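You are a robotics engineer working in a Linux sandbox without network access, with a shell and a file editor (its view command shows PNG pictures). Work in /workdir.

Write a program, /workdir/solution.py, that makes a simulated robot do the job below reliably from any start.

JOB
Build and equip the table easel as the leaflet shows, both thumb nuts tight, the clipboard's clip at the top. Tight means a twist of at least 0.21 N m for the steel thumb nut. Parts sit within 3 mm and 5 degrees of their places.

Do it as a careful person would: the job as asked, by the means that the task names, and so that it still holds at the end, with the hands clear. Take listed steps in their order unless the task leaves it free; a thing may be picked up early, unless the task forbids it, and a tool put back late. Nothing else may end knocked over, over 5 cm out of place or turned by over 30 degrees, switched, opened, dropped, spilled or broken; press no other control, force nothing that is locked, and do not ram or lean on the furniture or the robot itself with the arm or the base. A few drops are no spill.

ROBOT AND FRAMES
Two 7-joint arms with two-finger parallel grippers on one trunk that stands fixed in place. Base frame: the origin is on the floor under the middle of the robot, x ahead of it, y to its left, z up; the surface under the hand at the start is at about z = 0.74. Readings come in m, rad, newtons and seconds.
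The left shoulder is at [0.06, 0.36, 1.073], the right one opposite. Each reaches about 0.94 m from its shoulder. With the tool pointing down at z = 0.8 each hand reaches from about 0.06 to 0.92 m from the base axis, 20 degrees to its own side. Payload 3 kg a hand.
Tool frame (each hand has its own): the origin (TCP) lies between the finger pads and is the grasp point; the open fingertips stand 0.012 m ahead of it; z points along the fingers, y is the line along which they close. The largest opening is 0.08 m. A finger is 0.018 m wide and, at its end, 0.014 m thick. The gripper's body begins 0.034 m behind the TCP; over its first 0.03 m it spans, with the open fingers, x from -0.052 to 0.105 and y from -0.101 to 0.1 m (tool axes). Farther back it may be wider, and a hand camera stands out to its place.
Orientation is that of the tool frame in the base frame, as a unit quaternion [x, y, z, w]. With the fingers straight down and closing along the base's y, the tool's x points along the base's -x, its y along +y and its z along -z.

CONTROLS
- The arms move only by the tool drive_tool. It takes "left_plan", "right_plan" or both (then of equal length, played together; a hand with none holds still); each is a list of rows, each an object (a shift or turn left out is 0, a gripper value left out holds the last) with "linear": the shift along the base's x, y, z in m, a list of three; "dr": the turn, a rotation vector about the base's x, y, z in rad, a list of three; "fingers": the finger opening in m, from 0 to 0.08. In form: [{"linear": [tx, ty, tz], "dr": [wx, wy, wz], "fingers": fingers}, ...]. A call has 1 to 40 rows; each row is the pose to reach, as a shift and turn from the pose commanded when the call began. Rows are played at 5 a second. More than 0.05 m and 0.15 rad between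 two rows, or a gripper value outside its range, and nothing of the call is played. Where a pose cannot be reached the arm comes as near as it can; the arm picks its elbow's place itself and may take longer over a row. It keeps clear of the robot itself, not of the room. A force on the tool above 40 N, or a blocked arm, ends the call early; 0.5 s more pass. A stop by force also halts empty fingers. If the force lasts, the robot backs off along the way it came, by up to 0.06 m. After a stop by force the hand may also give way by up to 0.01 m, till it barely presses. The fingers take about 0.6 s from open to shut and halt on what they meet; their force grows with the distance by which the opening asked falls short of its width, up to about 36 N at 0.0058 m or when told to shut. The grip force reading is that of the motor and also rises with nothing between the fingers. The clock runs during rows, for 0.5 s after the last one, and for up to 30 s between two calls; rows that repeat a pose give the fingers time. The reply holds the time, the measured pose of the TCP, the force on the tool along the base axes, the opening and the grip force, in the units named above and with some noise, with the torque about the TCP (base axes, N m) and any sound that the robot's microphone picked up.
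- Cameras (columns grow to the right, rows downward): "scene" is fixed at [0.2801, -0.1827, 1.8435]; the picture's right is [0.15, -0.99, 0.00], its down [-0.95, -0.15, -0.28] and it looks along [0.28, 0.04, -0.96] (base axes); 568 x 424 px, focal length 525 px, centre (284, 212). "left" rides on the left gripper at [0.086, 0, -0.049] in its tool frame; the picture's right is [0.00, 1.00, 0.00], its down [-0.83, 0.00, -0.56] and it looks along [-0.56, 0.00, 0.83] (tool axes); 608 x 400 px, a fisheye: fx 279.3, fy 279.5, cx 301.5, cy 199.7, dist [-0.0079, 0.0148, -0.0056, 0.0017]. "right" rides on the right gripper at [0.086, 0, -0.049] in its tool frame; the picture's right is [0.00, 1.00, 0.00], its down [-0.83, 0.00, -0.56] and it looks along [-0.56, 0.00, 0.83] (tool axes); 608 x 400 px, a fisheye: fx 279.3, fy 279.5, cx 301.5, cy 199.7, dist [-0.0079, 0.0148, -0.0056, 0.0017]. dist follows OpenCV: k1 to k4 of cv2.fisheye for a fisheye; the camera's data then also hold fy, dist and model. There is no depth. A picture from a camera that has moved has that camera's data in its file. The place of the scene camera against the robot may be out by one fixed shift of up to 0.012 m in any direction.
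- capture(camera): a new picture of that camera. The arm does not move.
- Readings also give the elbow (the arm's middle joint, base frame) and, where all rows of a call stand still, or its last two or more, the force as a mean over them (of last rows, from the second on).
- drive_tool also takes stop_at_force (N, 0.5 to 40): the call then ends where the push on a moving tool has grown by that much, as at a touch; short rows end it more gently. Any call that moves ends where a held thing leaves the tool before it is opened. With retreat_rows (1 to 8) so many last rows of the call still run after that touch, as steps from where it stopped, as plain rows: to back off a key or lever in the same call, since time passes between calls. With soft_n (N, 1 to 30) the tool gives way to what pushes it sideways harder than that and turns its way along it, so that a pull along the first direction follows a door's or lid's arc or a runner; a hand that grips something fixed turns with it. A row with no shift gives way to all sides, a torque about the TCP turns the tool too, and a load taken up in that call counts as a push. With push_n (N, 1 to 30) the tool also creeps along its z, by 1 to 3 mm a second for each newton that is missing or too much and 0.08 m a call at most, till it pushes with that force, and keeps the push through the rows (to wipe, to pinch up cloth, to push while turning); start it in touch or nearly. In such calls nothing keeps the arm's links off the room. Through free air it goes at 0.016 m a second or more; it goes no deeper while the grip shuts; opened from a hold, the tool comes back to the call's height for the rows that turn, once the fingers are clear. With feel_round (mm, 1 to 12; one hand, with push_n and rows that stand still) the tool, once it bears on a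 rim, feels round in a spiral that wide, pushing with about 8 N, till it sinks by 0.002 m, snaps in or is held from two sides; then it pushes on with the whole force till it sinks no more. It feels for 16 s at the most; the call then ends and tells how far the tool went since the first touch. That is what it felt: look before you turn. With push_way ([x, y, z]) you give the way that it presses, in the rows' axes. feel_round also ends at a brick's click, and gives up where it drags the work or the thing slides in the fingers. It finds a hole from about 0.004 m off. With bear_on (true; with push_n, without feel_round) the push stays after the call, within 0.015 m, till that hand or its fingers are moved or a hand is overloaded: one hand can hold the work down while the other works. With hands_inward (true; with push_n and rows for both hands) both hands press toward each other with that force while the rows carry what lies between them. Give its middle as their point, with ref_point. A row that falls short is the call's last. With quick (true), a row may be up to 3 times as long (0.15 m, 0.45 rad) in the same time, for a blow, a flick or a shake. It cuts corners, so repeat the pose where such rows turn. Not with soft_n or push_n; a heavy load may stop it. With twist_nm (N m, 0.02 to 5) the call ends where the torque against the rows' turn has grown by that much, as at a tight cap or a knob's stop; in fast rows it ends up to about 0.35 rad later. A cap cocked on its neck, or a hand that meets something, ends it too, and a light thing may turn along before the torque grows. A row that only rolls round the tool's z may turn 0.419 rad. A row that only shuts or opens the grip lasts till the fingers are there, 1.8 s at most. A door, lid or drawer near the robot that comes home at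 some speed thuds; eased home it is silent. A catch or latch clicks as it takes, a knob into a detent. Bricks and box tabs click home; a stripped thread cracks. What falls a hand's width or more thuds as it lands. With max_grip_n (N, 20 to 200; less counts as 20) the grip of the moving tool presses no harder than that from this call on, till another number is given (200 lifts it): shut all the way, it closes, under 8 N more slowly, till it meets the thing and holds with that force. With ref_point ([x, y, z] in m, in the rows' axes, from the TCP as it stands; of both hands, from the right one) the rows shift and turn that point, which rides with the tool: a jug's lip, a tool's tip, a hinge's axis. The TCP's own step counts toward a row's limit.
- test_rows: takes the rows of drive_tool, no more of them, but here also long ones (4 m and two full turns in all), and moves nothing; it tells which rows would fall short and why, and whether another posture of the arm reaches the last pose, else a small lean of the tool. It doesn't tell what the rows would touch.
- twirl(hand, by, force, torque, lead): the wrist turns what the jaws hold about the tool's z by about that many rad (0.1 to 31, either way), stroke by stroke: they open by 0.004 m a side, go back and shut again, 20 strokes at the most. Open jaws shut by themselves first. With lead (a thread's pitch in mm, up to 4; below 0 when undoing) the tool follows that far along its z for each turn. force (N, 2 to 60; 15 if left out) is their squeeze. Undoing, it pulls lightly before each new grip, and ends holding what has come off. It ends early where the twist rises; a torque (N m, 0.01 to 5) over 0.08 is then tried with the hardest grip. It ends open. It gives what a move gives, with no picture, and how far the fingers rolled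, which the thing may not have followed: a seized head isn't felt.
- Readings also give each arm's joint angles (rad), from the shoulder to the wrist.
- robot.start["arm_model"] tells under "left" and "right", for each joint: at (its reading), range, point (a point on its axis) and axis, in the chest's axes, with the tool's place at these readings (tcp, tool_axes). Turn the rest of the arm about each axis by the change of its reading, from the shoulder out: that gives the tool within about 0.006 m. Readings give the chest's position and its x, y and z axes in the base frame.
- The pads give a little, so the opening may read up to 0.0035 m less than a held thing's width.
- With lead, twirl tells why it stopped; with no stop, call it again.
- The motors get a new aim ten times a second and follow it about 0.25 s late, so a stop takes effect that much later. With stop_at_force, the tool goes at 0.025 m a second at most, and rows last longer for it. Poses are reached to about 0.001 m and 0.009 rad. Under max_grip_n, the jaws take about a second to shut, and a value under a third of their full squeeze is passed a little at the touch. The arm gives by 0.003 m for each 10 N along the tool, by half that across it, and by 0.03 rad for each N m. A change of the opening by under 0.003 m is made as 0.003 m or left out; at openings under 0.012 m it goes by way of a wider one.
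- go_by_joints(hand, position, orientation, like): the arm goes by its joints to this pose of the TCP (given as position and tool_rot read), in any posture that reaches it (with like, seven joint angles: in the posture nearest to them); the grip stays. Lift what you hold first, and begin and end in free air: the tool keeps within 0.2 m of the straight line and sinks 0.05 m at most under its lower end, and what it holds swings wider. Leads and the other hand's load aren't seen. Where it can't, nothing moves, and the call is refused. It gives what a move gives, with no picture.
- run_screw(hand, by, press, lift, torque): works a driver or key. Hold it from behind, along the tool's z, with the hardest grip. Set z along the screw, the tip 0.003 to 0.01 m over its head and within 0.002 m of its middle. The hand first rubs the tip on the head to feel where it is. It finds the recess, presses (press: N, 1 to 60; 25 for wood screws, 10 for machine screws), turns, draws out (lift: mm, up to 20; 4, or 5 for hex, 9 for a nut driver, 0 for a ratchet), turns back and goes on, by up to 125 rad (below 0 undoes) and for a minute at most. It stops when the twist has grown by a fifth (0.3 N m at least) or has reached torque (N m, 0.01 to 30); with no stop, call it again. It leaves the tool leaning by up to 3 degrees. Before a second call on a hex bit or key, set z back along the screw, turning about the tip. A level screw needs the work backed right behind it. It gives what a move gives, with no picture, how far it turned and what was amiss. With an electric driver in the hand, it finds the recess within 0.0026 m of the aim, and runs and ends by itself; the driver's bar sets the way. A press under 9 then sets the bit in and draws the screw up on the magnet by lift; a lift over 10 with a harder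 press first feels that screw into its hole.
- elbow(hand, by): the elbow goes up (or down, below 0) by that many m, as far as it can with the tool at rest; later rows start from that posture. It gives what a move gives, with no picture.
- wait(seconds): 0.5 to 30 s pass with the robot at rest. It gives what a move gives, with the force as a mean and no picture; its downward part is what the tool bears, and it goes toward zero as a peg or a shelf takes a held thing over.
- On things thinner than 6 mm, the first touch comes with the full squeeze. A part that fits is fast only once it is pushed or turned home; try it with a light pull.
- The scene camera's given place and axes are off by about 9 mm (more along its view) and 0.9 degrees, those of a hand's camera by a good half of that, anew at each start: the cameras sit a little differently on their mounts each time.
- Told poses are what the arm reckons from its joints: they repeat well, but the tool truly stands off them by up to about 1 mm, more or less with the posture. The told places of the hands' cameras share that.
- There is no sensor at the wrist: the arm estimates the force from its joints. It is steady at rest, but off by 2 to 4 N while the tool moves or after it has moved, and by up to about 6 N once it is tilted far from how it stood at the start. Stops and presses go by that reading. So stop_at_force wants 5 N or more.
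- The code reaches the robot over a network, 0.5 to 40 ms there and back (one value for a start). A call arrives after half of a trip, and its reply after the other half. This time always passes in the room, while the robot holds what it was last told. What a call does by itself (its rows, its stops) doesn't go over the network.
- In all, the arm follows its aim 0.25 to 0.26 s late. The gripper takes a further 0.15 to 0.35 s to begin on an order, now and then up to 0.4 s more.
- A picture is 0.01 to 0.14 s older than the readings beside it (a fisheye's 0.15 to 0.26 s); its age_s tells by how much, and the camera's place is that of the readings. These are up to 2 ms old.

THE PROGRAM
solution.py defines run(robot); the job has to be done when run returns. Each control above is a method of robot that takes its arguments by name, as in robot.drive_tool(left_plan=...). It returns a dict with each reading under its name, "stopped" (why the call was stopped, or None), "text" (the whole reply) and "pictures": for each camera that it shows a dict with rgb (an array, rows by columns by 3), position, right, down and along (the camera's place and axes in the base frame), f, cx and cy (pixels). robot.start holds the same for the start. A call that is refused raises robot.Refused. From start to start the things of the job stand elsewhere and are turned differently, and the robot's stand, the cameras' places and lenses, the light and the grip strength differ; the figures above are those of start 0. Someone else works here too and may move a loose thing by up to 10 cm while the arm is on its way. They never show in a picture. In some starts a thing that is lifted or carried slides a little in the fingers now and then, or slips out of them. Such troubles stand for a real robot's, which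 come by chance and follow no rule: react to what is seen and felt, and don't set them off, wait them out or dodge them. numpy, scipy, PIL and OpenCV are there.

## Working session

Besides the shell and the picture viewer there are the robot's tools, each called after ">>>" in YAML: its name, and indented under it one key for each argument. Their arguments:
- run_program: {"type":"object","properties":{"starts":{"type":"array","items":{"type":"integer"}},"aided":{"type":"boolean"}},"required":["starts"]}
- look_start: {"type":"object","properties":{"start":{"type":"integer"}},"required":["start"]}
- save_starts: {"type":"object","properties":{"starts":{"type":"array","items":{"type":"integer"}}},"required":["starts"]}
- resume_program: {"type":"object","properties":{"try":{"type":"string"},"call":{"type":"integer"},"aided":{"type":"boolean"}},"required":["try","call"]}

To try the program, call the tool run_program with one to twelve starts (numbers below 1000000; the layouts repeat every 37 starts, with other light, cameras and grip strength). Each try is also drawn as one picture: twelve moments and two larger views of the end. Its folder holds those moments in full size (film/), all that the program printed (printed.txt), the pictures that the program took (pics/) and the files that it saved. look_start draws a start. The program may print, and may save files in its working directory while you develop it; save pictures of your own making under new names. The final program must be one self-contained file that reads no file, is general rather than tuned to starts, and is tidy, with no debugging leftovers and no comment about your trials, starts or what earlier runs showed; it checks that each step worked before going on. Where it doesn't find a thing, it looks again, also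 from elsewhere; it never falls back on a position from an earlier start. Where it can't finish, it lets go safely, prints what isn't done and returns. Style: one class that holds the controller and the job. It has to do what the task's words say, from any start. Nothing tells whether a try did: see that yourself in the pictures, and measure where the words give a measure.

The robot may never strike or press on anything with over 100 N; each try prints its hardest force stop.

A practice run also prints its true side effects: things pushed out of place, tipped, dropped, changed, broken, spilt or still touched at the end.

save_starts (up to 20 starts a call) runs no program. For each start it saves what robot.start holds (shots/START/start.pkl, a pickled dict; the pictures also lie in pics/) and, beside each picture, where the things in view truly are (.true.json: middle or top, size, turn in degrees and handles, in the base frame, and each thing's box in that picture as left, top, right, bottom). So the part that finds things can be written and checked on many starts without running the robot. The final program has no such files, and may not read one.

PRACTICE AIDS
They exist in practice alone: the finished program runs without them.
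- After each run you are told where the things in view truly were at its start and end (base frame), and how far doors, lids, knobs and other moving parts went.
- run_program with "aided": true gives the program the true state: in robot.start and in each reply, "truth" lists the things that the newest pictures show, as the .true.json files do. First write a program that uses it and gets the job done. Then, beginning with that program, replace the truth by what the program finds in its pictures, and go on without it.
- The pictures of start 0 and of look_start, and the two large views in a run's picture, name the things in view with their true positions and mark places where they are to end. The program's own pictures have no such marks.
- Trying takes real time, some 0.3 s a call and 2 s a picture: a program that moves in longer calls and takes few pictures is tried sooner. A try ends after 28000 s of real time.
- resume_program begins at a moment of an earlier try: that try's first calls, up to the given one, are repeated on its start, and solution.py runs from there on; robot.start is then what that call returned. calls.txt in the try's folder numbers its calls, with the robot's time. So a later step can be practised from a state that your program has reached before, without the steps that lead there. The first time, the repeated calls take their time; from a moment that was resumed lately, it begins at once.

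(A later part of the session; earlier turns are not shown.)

```bash
cd /workdir; ls; wc -l src/*.py; cat src/a_geom.py src/b_parts.py
```

```text
ba.py
base.py
build.py
cam.py
corr0.pkl
corr1.pkl
dev.py
devfoot.py
hv.py
m_clip.py
m_fing.py
m_plate.py
m_things.py
metro.py
metro2.py
o4.txt
orth.py
pics
runs
shots
solution.py
src
start0
t.py
t2.py
t3.py
t4.py
tab.py
tab2.py
v
vt.py
x_survey.py
  205 src/a_geom.py
  106 src/b_parts.py
  241 src/c_vision.py
   79 src/c_vision2.py
  108 src/d_arm.py
  191 src/e_control.py
  930 total
"""Builds and equips the table easel of the leaflet.

Parts are located by fitting their edge models to the hand cameras' pictures.  Before each
joint the held part and its seat are measured in the same picture, then the part is lowered
under a force limit and the result is checked.  Lengths are in metres, poses are 4 x 4 matrices.
"""
from types import SimpleNamespace as Record

import cv2
import numpy as np
from numpy.linalg import inv, norm
from scipy.spatial import ConvexHull
from scipy.spatial.transform import Rotation

MM = 0.001
DEG = np.pi / 180
UP = np.array([0.0, 0.0, 1.0])


# ---------------------------------------------------------------- poses

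def pose(position=(0, 0, 0), rotation=None):
    T = np.eye(4)
    T[:3, 3] = position
    if rotation is not None:
        T[:3, :3] = rotation
    return T


def shift(x=0.0, y=0.0, z=0.0):
    return pose((x, y, z))


def turn(x=0.0, y=0.0, z=0.0):
    """The pose that turns by a rotation vector."""
    return pose(rotation=Rotation.from_rotvec((x, y, z)).as_matrix())


def twist(six):
    return shift(*six[:3]) @ turn(*six[3:])


def untwist(T):
    return np.r_[T[:3, 3], Rotation.from_matrix(T[:3, :3]).as_rotvec()]


def apply(T, points):
    return np.asarray(points) @ T[:3, :3].T + T[:3, 3]


def about(point, T):
    """The motion T, carried out about a point."""
    return pose(point) @ T @ pose(-np.asarray(point))


def unit(v):
    return v / (norm(v, axis=-1, keepdims=True) + 1e-12)


def yaw_of(T):
    return np.arctan2(T[1, 0], T[0, 0])


def angle_between(a, b):
    return np.arctan2(norm(np.cross(a, b)), np.dot(a, b))


def align(a, b):
    """The shortest turn that takes the direction a to b."""
    return turn(*unit(np.cross(a, b)) * angle_between(a, b))


def levelled(T):
    return pose(T[:3, 3]) @ turn(z=yaw_of(T))


def wrap(angle):
    return (angle + np.pi) % (2 * np.pi) - np.pi


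# ---------------------------------------------------------------- shapes

def hull(corners):
    """A convex solid: its corners, and its faces as rows (outward normal, offset)."""
    corners = np.asarray(corners, float)
    faces = np.unique(ConvexHull(corners).equations.round(7), axis=0)
    middle = (corners.min(0) + corners.max(0)) / 2
    return Record(corners=corners, faces=faces, middle=middle, radius=norm(corners - middle, axis=1).max())


def box(xs, ys, zs):
    """A box from its limits in millimetres."""
    return hull([(x * MM, y * MM, z * MM) for x in xs for y in ys for z in zs])


def ring_points(radius, z, count, centre=(0, 0)):
    a = (np.arange(count) + 0.5) * 2 * np.pi / count
    return np.c_[centre[0] + radius * np.cos(a), centre[1] + radius * np.sin(a), np.full(count, z)] * MM


def cylinder(radius, zs, centre=(0, 0)):
    return hull(np.vstack([ring_points(radius, z, 16, centre) for z in zs]))


def moved(T, solids):
    out = []
    for s in solids:
        normals = s.faces[:, :3] @ T[:3, :3].T
        faces = np.c_[normals, s.faces[:, 3] - normals @ T[:3, 3]]
        out.append(Record(corners=apply(T, s.corners), faces=faces, middle=apply(T, s.middle), radius=s.radius))
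    return out


def line(a, b, pitch=4.0, dark=(0, 0, 0)):
    """Samples of a straight edge given in millimetres: rows (point, tangent, way to its darker side)."""
    a, b = np.array(a, float), np.array(b, float)
    count = max(2, int(round(norm(b - a) / pitch)))
    margin = min(0.25, 1.5 / norm(b - a))
    points = a + np.linspace(margin, 1 - margin, count)[:, None] * (b - a)
    return np.c_[points * MM, np.tile(unit(b - a), (count, 1)), np.tile(dark, (count, 1))]


def outline(corners, pitch=4.0, hole=False):
    """Samples of a closed polygon; a hole is darker inside."""
    corners = np.array(corners, float)
    rows = []
    for a, b in zip(corners, np.roll(corners, -1, 0)):
        rows.append(line(a, b, pitch, unit(corners.mean(0) - (a + b) / 2) * hole))
    return np.vstack(rows)


def rectangle(xs, ys, z, pitch=4.0, hole=False):
    return outline([(xs[0], ys[0], z), (xs[1], ys[0], z), (xs[1], ys[1], z), (xs[0], ys[1], z)], pitch, hole)


def box_edges(xs, ys, zs, pitch=4.0):
    uprights = [line((x, y, zs[0]), (x, y, zs[1]), pitch) for x in xs for y in ys]
    return np.vstack([rectangle(xs, ys, z, pitch) for z in zs] + uprights)


def circle(radius, z, count, centre=(0, 0), dark=0):
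    """Samples of a level circle; dark is 1 where it is darker inside, -1 where outside."""
    outward = ring_points(1 / MM, 0, count)
    return np.c_[ring_points(radius, z, count, centre), np.cross(UP, outward), -dark * outward]


def moved_edges(T, edges):
    return np.c_[apply(T, edges[:, :3]), edges[:, 3:6] @ T[:3, :3].T, edges[:, 6:] @ T[:3, :3].T]


def shape(solids, edges, rods=()):
    """A model: convex solids, edge samples and rods (frame, radius, z from, z to), seen by their flanks."""
    return Record(solids=list(solids), edges=np.vstack(edges), rods=list(rods))


def joined(*placed):
    """One model from pairs of pose and model."""
    return shape([s for T, m in placed for s in moved(T, m.solids)],
                 [moved_edges(T, m.edges) for T, m in placed],
                 [(T @ rod[0], *rod[1:]) for T, m in placed for rod in m.rods])


def flanks(rod, eye):
    """The two outlines of a rod as seen from a point."""
    frame, radius, z0, z1 = rod
    x, y, _ = apply(inv(frame), eye) / MM
    spread = np.arccos(min(1.0, radius / (np.hypot(x, y) + 1e-9)))
    rows = []
    for a in np.arctan2(y, x) + np.array([-spread, spread]):
        foot = radius * np.cos(a), radius * np.sin(a)
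        rows.append(line((*foot, z0), (*foot, z1), 2.0))
    return moved_edges(frame, np.vstack(rows))


def first_hit(eye, ways, solids, grow=0.0):
    """How far each ray from the eye goes till it meets one of the solids, grown by a margin, and which one."""
    depth, index = np.full(len(ways), np.inf), np.full(len(ways), -1)
    for i, s in enumerate(solids):
        towards = s.middle - eye
        near = np.flatnonzero(towards @ towards - np.maximum(ways @ towards, 0) ** 2 < (s.radius + 3 * MM) ** 2)
        if len(near):
            rate = s.faces[:, :3] @ ways[near].T
            rate[np.abs(rate) < 1e-12] = 1e-12
            t = (grow - s.faces[:, 3] - s.faces[:, :3] @ eye)[:, None] / rate
            enter = np.where(rate < 0, t, 0).max(0).clip(0)
            met = enter < np.minimum(np.where(rate > 0, t, np.inf).min(0), depth[near])
            depth[near[met]], index[near[met]] = enter[met], i
    return depth, index


def hidden(eye, points, solids, grow):
    """Which points the solids, grown by a margin, hide from the eye."""
    return first_hit(eye, unit(points - eye), solids, grow)[0] < norm(points - eye, axis=1)


def clearance(points, solids, limit=0.03):
    """The least distance from the points to the solids (below zero inside one), up to a limit."""
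    least = limit
    for s in solids:
        near = points[np.sum((points - s.middle) ** 2, 1) < (s.radius + max(least, 0)) ** 2]
        if len(near):
            least = min(least, (near @ s.faces[:, :3].T + s.faces[:, 3]).max(1).min())
    return least


# ---------------------------------------------------------------- the kit
# The plate's frame lies on its top in the middle of the easel, x to the rear.  The parts' own
# frames lie in the middle of their undersides.  Figures in this section are millimetres.

SLOPE = 20 * DEG
MAT, TABLE = -16.0, -25.0
STUD_X, STUD_Y, STUD_TOP = 103.0, 35.0, 45.5
DOWELS = (-84.1, -23.9, 38.1)


def place(x=0.0, y=0.0, z=0.0, yaw=0.0):
    return shift(x * MM, y * MM, z * MM) @ turn(z=yaw * DEG)


def on_slope(x):
    """The frame on a cheek's sloping edge."""
    return place(x, 0, 25.5 + (x + 98) * np.tan(SLOPE)) @ turn(y=-SLOPE)


def plate_shape():
    edges = [box_edges((-112, 124.6), (-198, 122), (MAT, 0), 6), circle(15.3, 20, 24, (80, -164))]
    edges += [rectangle((-70.6, 70.6), (y - 6.6, y + 6.6), 0, hole=True) for y in (-70, 70)]
    edges += [circle(26, 0, 36, (x, -164), dark=1) for x in (-78, -2)]
    solids = [box((-112, 124.6), (-198, 122), (MAT, 0)), cylinder(15.3, (0, 20), (80, -164))]
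    solids += [cylinder(3, (0, STUD_TOP), (STUD_X, y)) for y in (-STUD_Y, STUD_Y)]
    rods = [(place(STUD_X, y), 2.9, 0, STUD_TOP - 3) for y in (-STUD_Y, STUD_Y)]
    return shape(solids, edges, rods + [(place(80, -164), 15.3, 0, 18)])


def cheek_shape():
    ridge = [(x, on_slope(x)[2, 3] / MM) for x in (-99, 58.5)]
    profile = [(-70, 0), (-99, 0), *ridge, (58.5, 15), (120.5, 15), (120.5, 0), (70, 0)]
    edges = [line((a[0], y, a[1]), (b[0], y, b[1])) for a, b in zip(profile, profile[1:]) for y in (-6, 6)]
    edges += [line((x, -6, z), (x, 6, z), 3) for x, z in profile[1:-1]]
    solids = [hull([(x * MM, y * MM, z * MM) for x, z in [(-99, 0), *ridge, (58.5, 0)] for y in (-6, 6)]),
              box((58.5, 120.5), (-6, 6), (0, 15)), box((-70, 70), (-6, 6), (-11, 0))]
    for x in DOWELS:
        solids += moved(on_slope(x), [cylinder(3, (0, 7.5))])
    return shape(solids, edges, [(on_slope(x), 3, -0.5, 6.5) for x in DOWELS])


def strip_shape(width, length, height, holes):
    limits = (-width / 2, width / 2), (-length / 2, length / 2), (0, height)
    bores = [circle(radius, height, 12, (0, side * y), dark=1) for y, radius in holes for side in (-1, 1)]
    return shape([box(*limits)], [box_edges(*limits, 6)] + bores)


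def ledge_shape():
    profile = [(-7.5, 10), (16, 10), (16, 0), (-16, 0), (-16, 28), (-7.5, 28)]
    edges = [line((x, -120, z), (x, 120, z), 6) for x, z in profile]
    edges += [outline([(x, y, z) for x, z in profile]) for y in (-120, 120)]
    edges += [circle(3.6, 10, 12, (0, y), dark=1) for y in (-70, 70)]
    return shape([box((-16, 16), (-120, 120), (0, 10)), box((-16, -7.5), (-120, 120), (10, 28))], edges)


def clipboard_shape():
    board = (-70, 70), (-95, 95), (0, 4.8)
    clip = (48.9, 68.2), (-24, 24), (4.8, 7.8)
    handle = (53.5, 63), (-14.5, 14.5), (7.8, 23.6)
    paper = rectangle((-65.4, 63.5), (-90.5, 90.5), 4.8, 6, hole=True) * np.repeat([1, 1, -1], 3)
    return shape([box(*board), box(*clip), box(*handle)],
                 [box_edges(*board, 6), paper, rectangle(*clip[:2], 7.8, 3), box_edges(*handle, 3)])


def ring_shape(radius, bore, height, dark=0):
    return shape([cylinder(radius, (0, height))],
                 [circle(radius, height, 28), circle(radius, 0, 28), circle(bore, height, 16, dark=dark)],
                 [(np.eye(4), radius, 0, height)])


def nut_shape():
    return shape([cylinder(13.8, (5.3, 16)), cylinder(8, (0, 5.3))],
                 [circle(13.7, 16, 28), circle(13.7, 5.3, 28), circle(3.1, 16, 12, dark=1), circle(8, 0, 16)],
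                 [(np.eye(4), 13.7, 5.3, 16)])


def peg_shape():
    head = hull(np.vstack([ring_points(6.8, 9, 16), ring_points(6.8, 24.5, 16), ring_points(4, 28, 16)]))
    return shape([head, cylinder(3, (0, 9))], [circle(4, 28, 12), circle(6.8, 9, 16)],
                 [(np.eye(4), 6.8, 9, 24.5), (np.eye(4), 3, 0, 9)])


def cup_shape():
    body = hull(np.vstack([ring_points(22, 0, 16), ring_points(25, 4, 16), ring_points(25, 46, 16)]))
    return shape([body], [circle(25, 46, 40), circle(22, 46, 40)], [(np.eye(4), 25, 5, 46)])


def stand_shape():
    """The mat with its rails, holders and peg block, in the frame that the plate has at first."""
    boxes = [((-210, 121), (-487, 412), (TABLE, MAT)), ((-190, -160), (-212, -122), (MAT, -2))]
    boxes += [((-100, 125), (y - 5, y + 5), (MAT, -6)) for y in (232, 322)]
    boxes += [((x + y - 4.5, x + y + 4.5), (-426, -266), (MAT, -2)) for x in (-155, -85) for y in (-11, 11)]
    bores = [circle(3.7, -2, 12, (-175, y), dark=1) for y in (-142, -192)]
    return shape([box(*b) for b in boxes], [box_edges(*b, 8) for b in boxes] + bores)


PLATE, STAND = plate_shape(), stand_shape()
ROOM = [box((-255, 600), (-700, 900), (TABLE - 40, TABLE)),
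        *moved(place(168, 0, TABLE) @ turn(y=22 * DEG), [box((0, 30), (-330, 280), (0, 330))])]
SHAPES = {"cheek": cheek_shape(), "bar": strip_shape(24, 170, 12, [(35, 3.8)]), "washer": ring_shape(11, 3.35, 5, 1),
          "nut": nut_shape(), "slat": strip_shape(28, 240, 10, [(70, 3.6), (107, 3.4)]), "ledge": ledge_shape(),
          "peg": peg_shape(), "clipboard": clipboard_shape(), "tape": ring_shape(27, 16, 19),
          "yellow cup": cup_shape(), "blue cup": cup_shape()}
RACKED = [("cheek", place(-85, -346, 0, -90)), ("cheek", place(-155, -346, 0, -90)), ("bar", place(-80, 277, -6)),
          ("slat", place(-20, 277, -6)), ("slat", place(41, 277, -6)), ("ledge", place(105, 277, -6)),
          ("clipboard", place(45, -357, -6))]
```

```bash
cd /workdir; cat src/c_vision.py src/c_vision2.py
```

```text
# ---------------------------------------------------------------- pictures

FISHEYE_RADIUS = 305
PIXEL_NOISE = 0.5
VIEW_ERROR = 0.7 * MM


def make_view(picture):
    """A picture with its camera; T is the camera's pose as told."""
    u, _, v = np.linalg.svd(np.array([picture["right"], picture["down"], picture["along"]], float).T)
    image = cv2.GaussianBlur(np.asarray(picture["rgb"], np.float32), (0, 0), 0.6)
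    return Record(image=image, T=pose(picture["position"], u @ v), dist=picture.get("dist"),
                  f=np.array([picture["f"], picture.get("fy", picture["f"])]),
                  c=np.array([picture["cx"], picture["cy"]]), blinds=[])


def project(view, points):
    d = (np.asarray(points) - view.T[:3, 3]) @ view.T[:3, :3]
    if view.dist is None:
        return d[..., :2] / np.maximum(d[..., 2:], 1e-6) * view.f + view.c
    r = np.hypot(d[..., 0], d[..., 1]) + 1e-12
    theta = np.arctan2(r, d[..., 2])
    bent = theta * np.polyval([*view.dist[::-1], 1], np.minimum(theta, 1.5) ** 2)
    return d[..., :2] * (bent / r)[..., None] * view.f + view.c


def rays(view, pixels):
    m = (np.asarray(pixels, float) - view.c) / view.f
    if view.dist is None:
        d = np.concatenate([m, np.ones_like(m[..., :1])], -1)
    else:
        bent = theta = norm(m, axis=-1) + 1e-12
        for _ in range(5):
            theta = bent / np.polyval([*view.dist[::-1], 1], theta ** 2)
        d = np.concatenate([m * (np.sin(theta) / bent)[..., None], np.cos(theta)[..., None]], -1)
    return unit(d @ view.T[:3, :3].T)


def at_height(view, pixels, z):
    d = rays(view, pixels)
    return view.T[:3, 3] + d * ((z - view.T[2, 3]) / np.minimum(d[..., 2], -1e-6))[..., None]


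def in_frame(view, pixels, margin=4):
    height, width = view.image.shape[:2]
    ok = np.all((pixels >= margin) & (pixels <= np.array([width, height]) - 1 - margin), -1)
    if view.dist is not None:
        ok &= norm(pixels - view.c, axis=-1) < FISHEYE_RADIUS - margin
    return ok


def sample(image, pixels):
    """The image's values at sub-pixel places."""
    flat = np.asarray(pixels, np.float32).reshape(-1, 2)
    padded = np.zeros((-(-len(flat) // 512) * 512 or 512, 2), np.float32)
    padded[:len(flat)] = flat
    values = cv2.remap(image, padded.reshape(-1, 512, 2), None, cv2.INTER_LINEAR)
    return values.reshape(-1, *image.shape[2:])[:len(flat)].reshape(*np.shape(pixels)[:-1], *image.shape[2:])


def visible_edges(view, model, T, others=(), margin=4):
    """The model's edge samples that the view shows, in the view's frame of reference."""
    eye = view.T[:3, 3]
    local_eye = apply(inv(T), eye)
    edges = np.vstack([model.edges] + [flanks(rod, local_eye) for rod in model.rods])
    edges = edges[in_frame(view, project(view, apply(T, edges[:, :3])), margin)]
    edges = moved_edges(T, edges[~hidden(local_eye, edges[:, :3], model.solids, -0.15 * MM)])
    edges = edges[~hidden(eye, edges[:, :3], view.blinds, 1.0 * MM)]
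    return edges[~hidden(eye, edges[:, :3], others, 0.8 * MM)]


def edge_normals(view, edges):
    """Pixels of edge samples, the unit normals there and the sign of the expected step in brightness."""
    pixels = project(view, edges[:, :3])
    along = unit(project(view, edges[:, :3] + 1e-5 * edges[:, 3:6]) - pixels)
    normals = along[:, ::-1] * (1, -1)
    darker = np.sum((project(view, edges[:, :3] + 1e-5 * edges[:, 6:]) - pixels) * normals, 1)
    return pixels, normals, -np.sign(darker.round(9))


def contrast(before, after, sign):
    """The size of a step between two colours (nil against the expected sign), and the level to weigh it by."""
    step = after - before
    grey = step.mean(-1)
    size = np.sqrt(grey ** 2 + 2 * np.sum((step - grey[..., None]) ** 2, -1))
    return size * (grey * sign >= 0), 0.5 * (after + before).mean(-1) + 40


def measure_edges(view, edges, reach):
    """Finds each edge sample within some pixels along its normal.

    Gives the points, how a shift of each moves it along that normal, the offsets found and weights.
    """
    pixels, normals, sign = edge_normals(view, edges)
    steps = np.arange(-np.ceil(reach) - 1.5, np.ceil(reach) + 1.6, 0.5)
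    spots = pixels[:, None] + steps[:, None] * normals[:, None]
    sideways = (normals[:, ::-1] * (1, -1))[:, None]
    profile = sum(sample(view.image, spots + k * sideways) for k in (-1, 0, 1)) / 3
    size, level = contrast(profile[:, :-4], profile[:, 4:], sign[:, None])
    a, b, c = size[:, :-2], size[:, 1:-1], size[:, 2:]
    strength = b / level[:, 1:-1] * ((b >= a) & (b > c))
    where = steps[3:-3]
    best = np.argmax(np.sqrt(strength) * np.exp(-0.5 * (where / reach) ** 2), 1)
    a, b, c, strength = (v[np.arange(len(best)), best] for v in (a, b, c, strength))
    offsets = where[best] + np.clip(0.25 * (c - a) / np.maximum(2 * b - a - c, 1e-9), -0.5, 0.5)
    weights = np.clip((strength - 0.025) / 0.1, 0, 1)
    points = edges[:, :3]
    slopes = np.stack([np.sum((project(view, points + 1e-6 * axis) - pixels) * normals, 1) for axis in np.eye(3)], 1)
    return points, slopes / 1e-6, offsets, weights


def jacobian(points, slopes, T):
    """How the edge offsets change with a twist in the frame T."""
    return np.c_[slopes @ T[:3, :3], np.cross(points - T[:3, 3], slopes) @ T[:3, :3]]


def solve(J, offsets, weights, error, spread, scale):
    """A robust least-squares step, with a prior that the sum of error and step be within the spread."""
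    step = np.zeros(len(spread))
    for k in range(6):
        w = weights / (1 + ((offsets - J @ step) / (scale * max(1, 3 - k))) ** 2) / PIXEL_NOISE ** 2
        H = (J * spread).T @ (J * spread * w[:, None]) + np.eye(len(spread))
        step = spread * np.linalg.solve(H, (J * spread).T @ (w * offsets) - error / spread)
    return step, np.sqrt(np.diag(inv(H))) * spread


def in_units(spread):
    """A spread given in millimetres and degrees, in metres and radians."""
    return np.maximum(np.array(spread, float), 1e-4) * np.repeat([MM, DEG], 3)


def fit(views, model, T, spread, others=(), reaches=(5, 3, 2, 1.5), prior=None):
    """Refines a pose on the model's edges.

    The spread is the prior's, in mm and degrees about the model's axes.  The pose is that which the
    first view sees; the other views may be a little out of place.
    """
    prior = T if prior is None else prior
    spread = np.r_[in_units(spread), np.full(3 * len(views) - 3, VIEW_ERROR)]
    slips = np.zeros((len(views), 3))
    result = Record(T=T, support=0.0, count=0, doubt=spread[:6])
    for reach in reaches:
        rows = []
        for i, view in enumerate(views):
            seen_at = pose(slips[i]) @ T
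            edges = visible_edges(view, model, seen_at, others)
            if len(edges):
                points, slopes, offsets, weights = measure_edges(view, edges, reach)
                J = np.c_[jacobian(points, slopes, seen_at), np.kron(np.eye(len(views))[i, 1:], slopes)]
                rows.append((J, offsets, weights))
        if not rows:
            return result
        J, offsets, weights = (np.concatenate(column) for column in zip(*rows))
        error = np.r_[untwist(inv(prior) @ T), slips[1:].ravel()]
        step, doubt = solve(J, offsets, weights, error, spread, max(0.4, reach / 4))
        T = T @ twist(step[:6])
        slips[1:] += step[6:].reshape(-1, 3)
        agree = (np.abs(offsets - J @ step) < 0.8) * np.minimum(1, 3 * weights)
        result = Record(T=T, support=agree.mean(), count=agree.sum(), doubt=doubt[:6])
    return result


def grid(*axes):
    """All combinations of the values given for each coordinate."""
    return np.stack(np.meshgrid(*axes, indexing="ij"), -1).reshape(-1, len(axes))


def steps(limit, pitch):
    return np.arange(-round(limit / pitch), round(limit / pitch) + 1) * pitch


def search(views, model, poses, shifts, others=(), width=1.5, keep=3):
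    """Tries each pose with each shift and gives those whose edges stand out most."""
    found = []
    for T in poses:
        total, count = np.zeros(len(shifts)), 0
        for view in views:
            edges = visible_edges(view, model, T, others)
            edges = edges[::1 + len(edges) // 150]
            if len(edges):
                _, normals, sign = edge_normals(view, edges)
                pixels = project(view, edges[:, :3] + shifts[:, None])
                size, level = contrast(*(sample(view.image, pixels + k * width * normals) for k in (-1, 1)), sign)
                total += np.tanh(size / level / 0.25).sum(1)
                count += len(edges)
        found.append((total.max() / (count + 5), pose(shifts[total.argmax()]) @ T))
    return [T for _, T in sorted(found, key=lambda item: -item[0])[:keep]]


def best_fit(views, model, poses, spread, others=(), reaches=(3, 2, 1.5)):
    return max((fit(views, model, T, spread, others, reaches) for T in poses), key=lambda result: result.support)


def plan_picture(view, xs, ys, z):
    """The view's colours on a level grid, and where they are valid."""
    points = grid(xs, ys, [z])
    pixels = project(view, points)
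    valid = in_frame(view, pixels) & ~hidden(view.T[:3, 3], points, view.blinds, 2 * MM)
    return sample(view.image, pixels).reshape(len(xs), len(ys), 3), valid.reshape(len(xs), len(ys))


def plate_guess(views, z):
    """The middle of the bluest-green patch of the plate's size."""
    pitch = 8 * MM
    xs, ys = np.arange(0.35, 1.1, pitch), np.arange(-0.6, 0.5, pitch)
    total = np.zeros((len(xs), len(ys)))
    for view in views:
        colours, valid = plan_picture(view, xs, ys, z)
        red, green, blue = np.moveaxis(np.log(colours + 10), -1, 0)
        teal = (green + blue) / 2 - red
        total += np.clip(teal - np.median(teal[valid]), -0.2, 0.4) * valid
    total = cv2.blur(total, (round(0.32 / pitch), round(0.236 / pitch)))
    i, j = np.unravel_index(total.argmax(), total.shape)
    return shift(xs[i], ys[j], z) @ place(-6, 38)


def calibrate(views, T, others):
    """Finds the camera's place on its hand from the fingertips and the plate, whose pose T is refined with it."""
    spread = np.concatenate([in_units((6, 6, 6, 0.7, 0.7, 0.7)), in_units((20, 20, 10, 0.05, 0.05, 3))]
                            + [in_units((0.6, 0.6, 0.6, 0.06, 0.06, 0.06))] * len(views))
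    mount = inv(views[0].tool) @ views[0].T
    x = np.zeros(len(spread))
    for reach in (8, 6, 4, 3, 2, 1.5):
        rows, plate = [], T @ twist(x[6:12])
        for i, view in enumerate(views):
            own = slice(12 + 6 * i, 18 + 6 * i)
            view.T = view.tool @ mount @ twist(x[:6])
            points, slopes, offsets, weights = measure_edges(view, moved_edges(view.tool, FINGERTIPS.edges), reach / 2 + 1)
            J = np.zeros((len(points), len(x)))
            J[:, :6] = -jacobian(points, slopes, view.T)
            rows.append((J, offsets, weights))
            view.T = view.T @ twist(x[own])
            points, slopes, offsets, weights = measure_edges(view, visible_edges(view, PLATE, plate, others), reach)
            J = np.zeros((len(points), len(x)))
            J[:, :6] = J[:, own] = -jacobian(points, slopes, view.T)
            J[:, 6:12] = jacobian(points, slopes, plate)
            rows.append((J, offsets, weights))
        J, offsets, weights = (np.concatenate(column) for column in zip(*rows))
        step, _ = solve(J, offsets, weights, x, spread, max(0.4, reach / 4))
        x += step
    return Record(mount=mount @ twist(x[:6]), T=T @ twist(x[6:12]), support=np.mean(np.abs(offsets - J @ step) < 0.8))
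# ---------------------------------------------------------------- loose parts

# Colours as log(red / green) and log(blue / green) against the mat's, and how far they may stray.
TINTS = {"washer": (-0.11, 0.19, 0.1), "nut": (-0.11, 0.19, 0.14), "peg": (0.68, 0.02, 0.36), "tape": (-0.39, -0.02, 0.15),
         "yellow cup": (0.11, -0.9, 0.42), "blue cup": (-0.5, 0.66, 0.3)}
ROUND = set(TINTS)


def middle_of(kind):
    corners = np.vstack([s.corners for s in SHAPES[kind].solids])
    return (corners.min(0) + corners.max(0)) / 2


def floor_under(point, solids):
    return point[2] + 0.2 - first_hit(point + 0.2 * UP, -UP[None], solids)[0][0]


def strange_patches(view, solids, kinds):
    """Patches that have the colour of one of the kinds and not that of the solid which should be seen there.

    The first solid is the mat.
    """
    height, width = view.image.shape[:2]
    pixels = grid(np.arange(0, height, 2), np.arange(0, width, 2))[:, ::-1]
    ways = rays(view, pixels)
    depth, index = first_hit(view.T[:3, 3], ways, solids)
    valid = in_frame(view, pixels) & (depth < 0.45) & np.isinf(first_hit(view.T[:3, 3], ways, view.blinds, 2 * MM)[0])
    red, green, blue = np.log(view.image[::2, ::2] + 8).transpose(2, 0, 1)
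    glare = green - cv2.medianBlur((green * 40).astype(np.uint8), 31) / 40
    colours = np.stack([red - green, blue - green, 0.2 * glare], -1).reshape(-1, 3)
    mat = valid & (index == 0)
    colours[:, :2] -= np.median(colours[mat, :2], 0) if mat.sum() > 500 else (0.19, -0.34)
    strange = np.zeros(len(pixels), np.float32)
    for i in np.unique(index[valid]):
        here = valid & (index == i)
        strange[here] = norm(colours[here] - np.median(colours[here], 0), axis=1)
    strange = cv2.morphologyEx(strange.reshape(green.shape), cv2.MORPH_OPEN, np.ones((3, 3))).ravel() > 0.06
    patches = []
    for kind in kinds:
        mask = strange & (norm(colours[:, :2] - TINTS[kind][:2], axis=1) < TINTS[kind][2])
        mask = cv2.morphologyEx(mask.reshape(green.shape).astype(np.uint8), cv2.MORPH_CLOSE, np.ones((3, 3)))
        count, labels = cv2.connectedComponents(mask)
        usual = (SHAPES[kind].solids[0].radius * 1.4) ** 2
        for label in range(1, count):
            here = (labels.ravel() == label) & valid
            area = np.sum((2 * depth[here] / view.f[0]) ** 2)
            if 0.2 < area / usual < 6:
                way = unit(ways[here].mean(0))
                level = np.median(view.T[2, 3] + depth[here] * ways[here, 2]) + min(middle_of(kind)[2], 20 * MM)
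                spot = view.T[:3, 3] + way * (level - view.T[2, 3]) / min(way[2], -0.1)
                patches.append(Record(kind=kind, spot=spot, view=view, odds=abs(np.log(area / usual)) + 3 * np.median(depth[here])))
    return patches


def resting(kind, rotation, spot, floor):
    """The pose of a part that is turned so, has its middle over the spot and touches the floor."""
    T = pose(spot) @ rotation @ pose(-middle_of(kind))
    return shift(z=floor - min(apply(T, s.corners)[:, 2].min() for s in SHAPES[kind].solids)) @ T


def identify(kind, spot, views, solids, span=12 * MM):
    """The pose of a round part near a spot: upright, unless it fits clearly better at a tilt."""
    model, near = SHAPES[kind], [s for s in solids if clearance(spot[None], [s], 0.1) < 0.1]
    floors = {round(floor_under(spot + offset, near), 3) for offset in grid(*[steps(span, span)] * 2, [0])}
    floors = [z for z in floors if abs(z - spot[2]) < 0.05]
    if not floors:
        return Record(T=pose(spot), support=0.0, count=0)
    shifts = grid(*[steps(span, span / 8)] * 2, [0])
    stands = floors + [z - 9 * MM for z in floors if kind == "peg"]
    poses = search(views, model, [resting(kind, np.eye(4), spot, z) for z in stands], shifts, near)
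    upright = best_fit(views, model, poses, (3, 3, 1, 0.5, 0.5, 0), near)
    if upright.support > 0.9:
        return upright
    tilts = [turn(z=a) @ turn(y=tilt) for tilt in np.array([15, 35, 55, 72, 90, 125]) * DEG
             for a in np.linspace(0, 2 * np.pi, int(4 + 12 * np.sin(tilt)), endpoint=False)] + [turn(y=np.pi)]
    shifts = grid(*[steps(span, span / 4)] * 2, steps(3 * MM, 3 * MM))
    poses = search(views, model, [resting(kind, R, spot, min(floors)) for R in tilts], shifts, near, width=2, keep=5)
    tilted = best_fit(views, model, poses + [upright.T], (4, 4, 4, 12, 12, 0), near, (4, 3, 2, 1.5))
    return tilted if tilted.support > upright.support + 0.06 else upright
```

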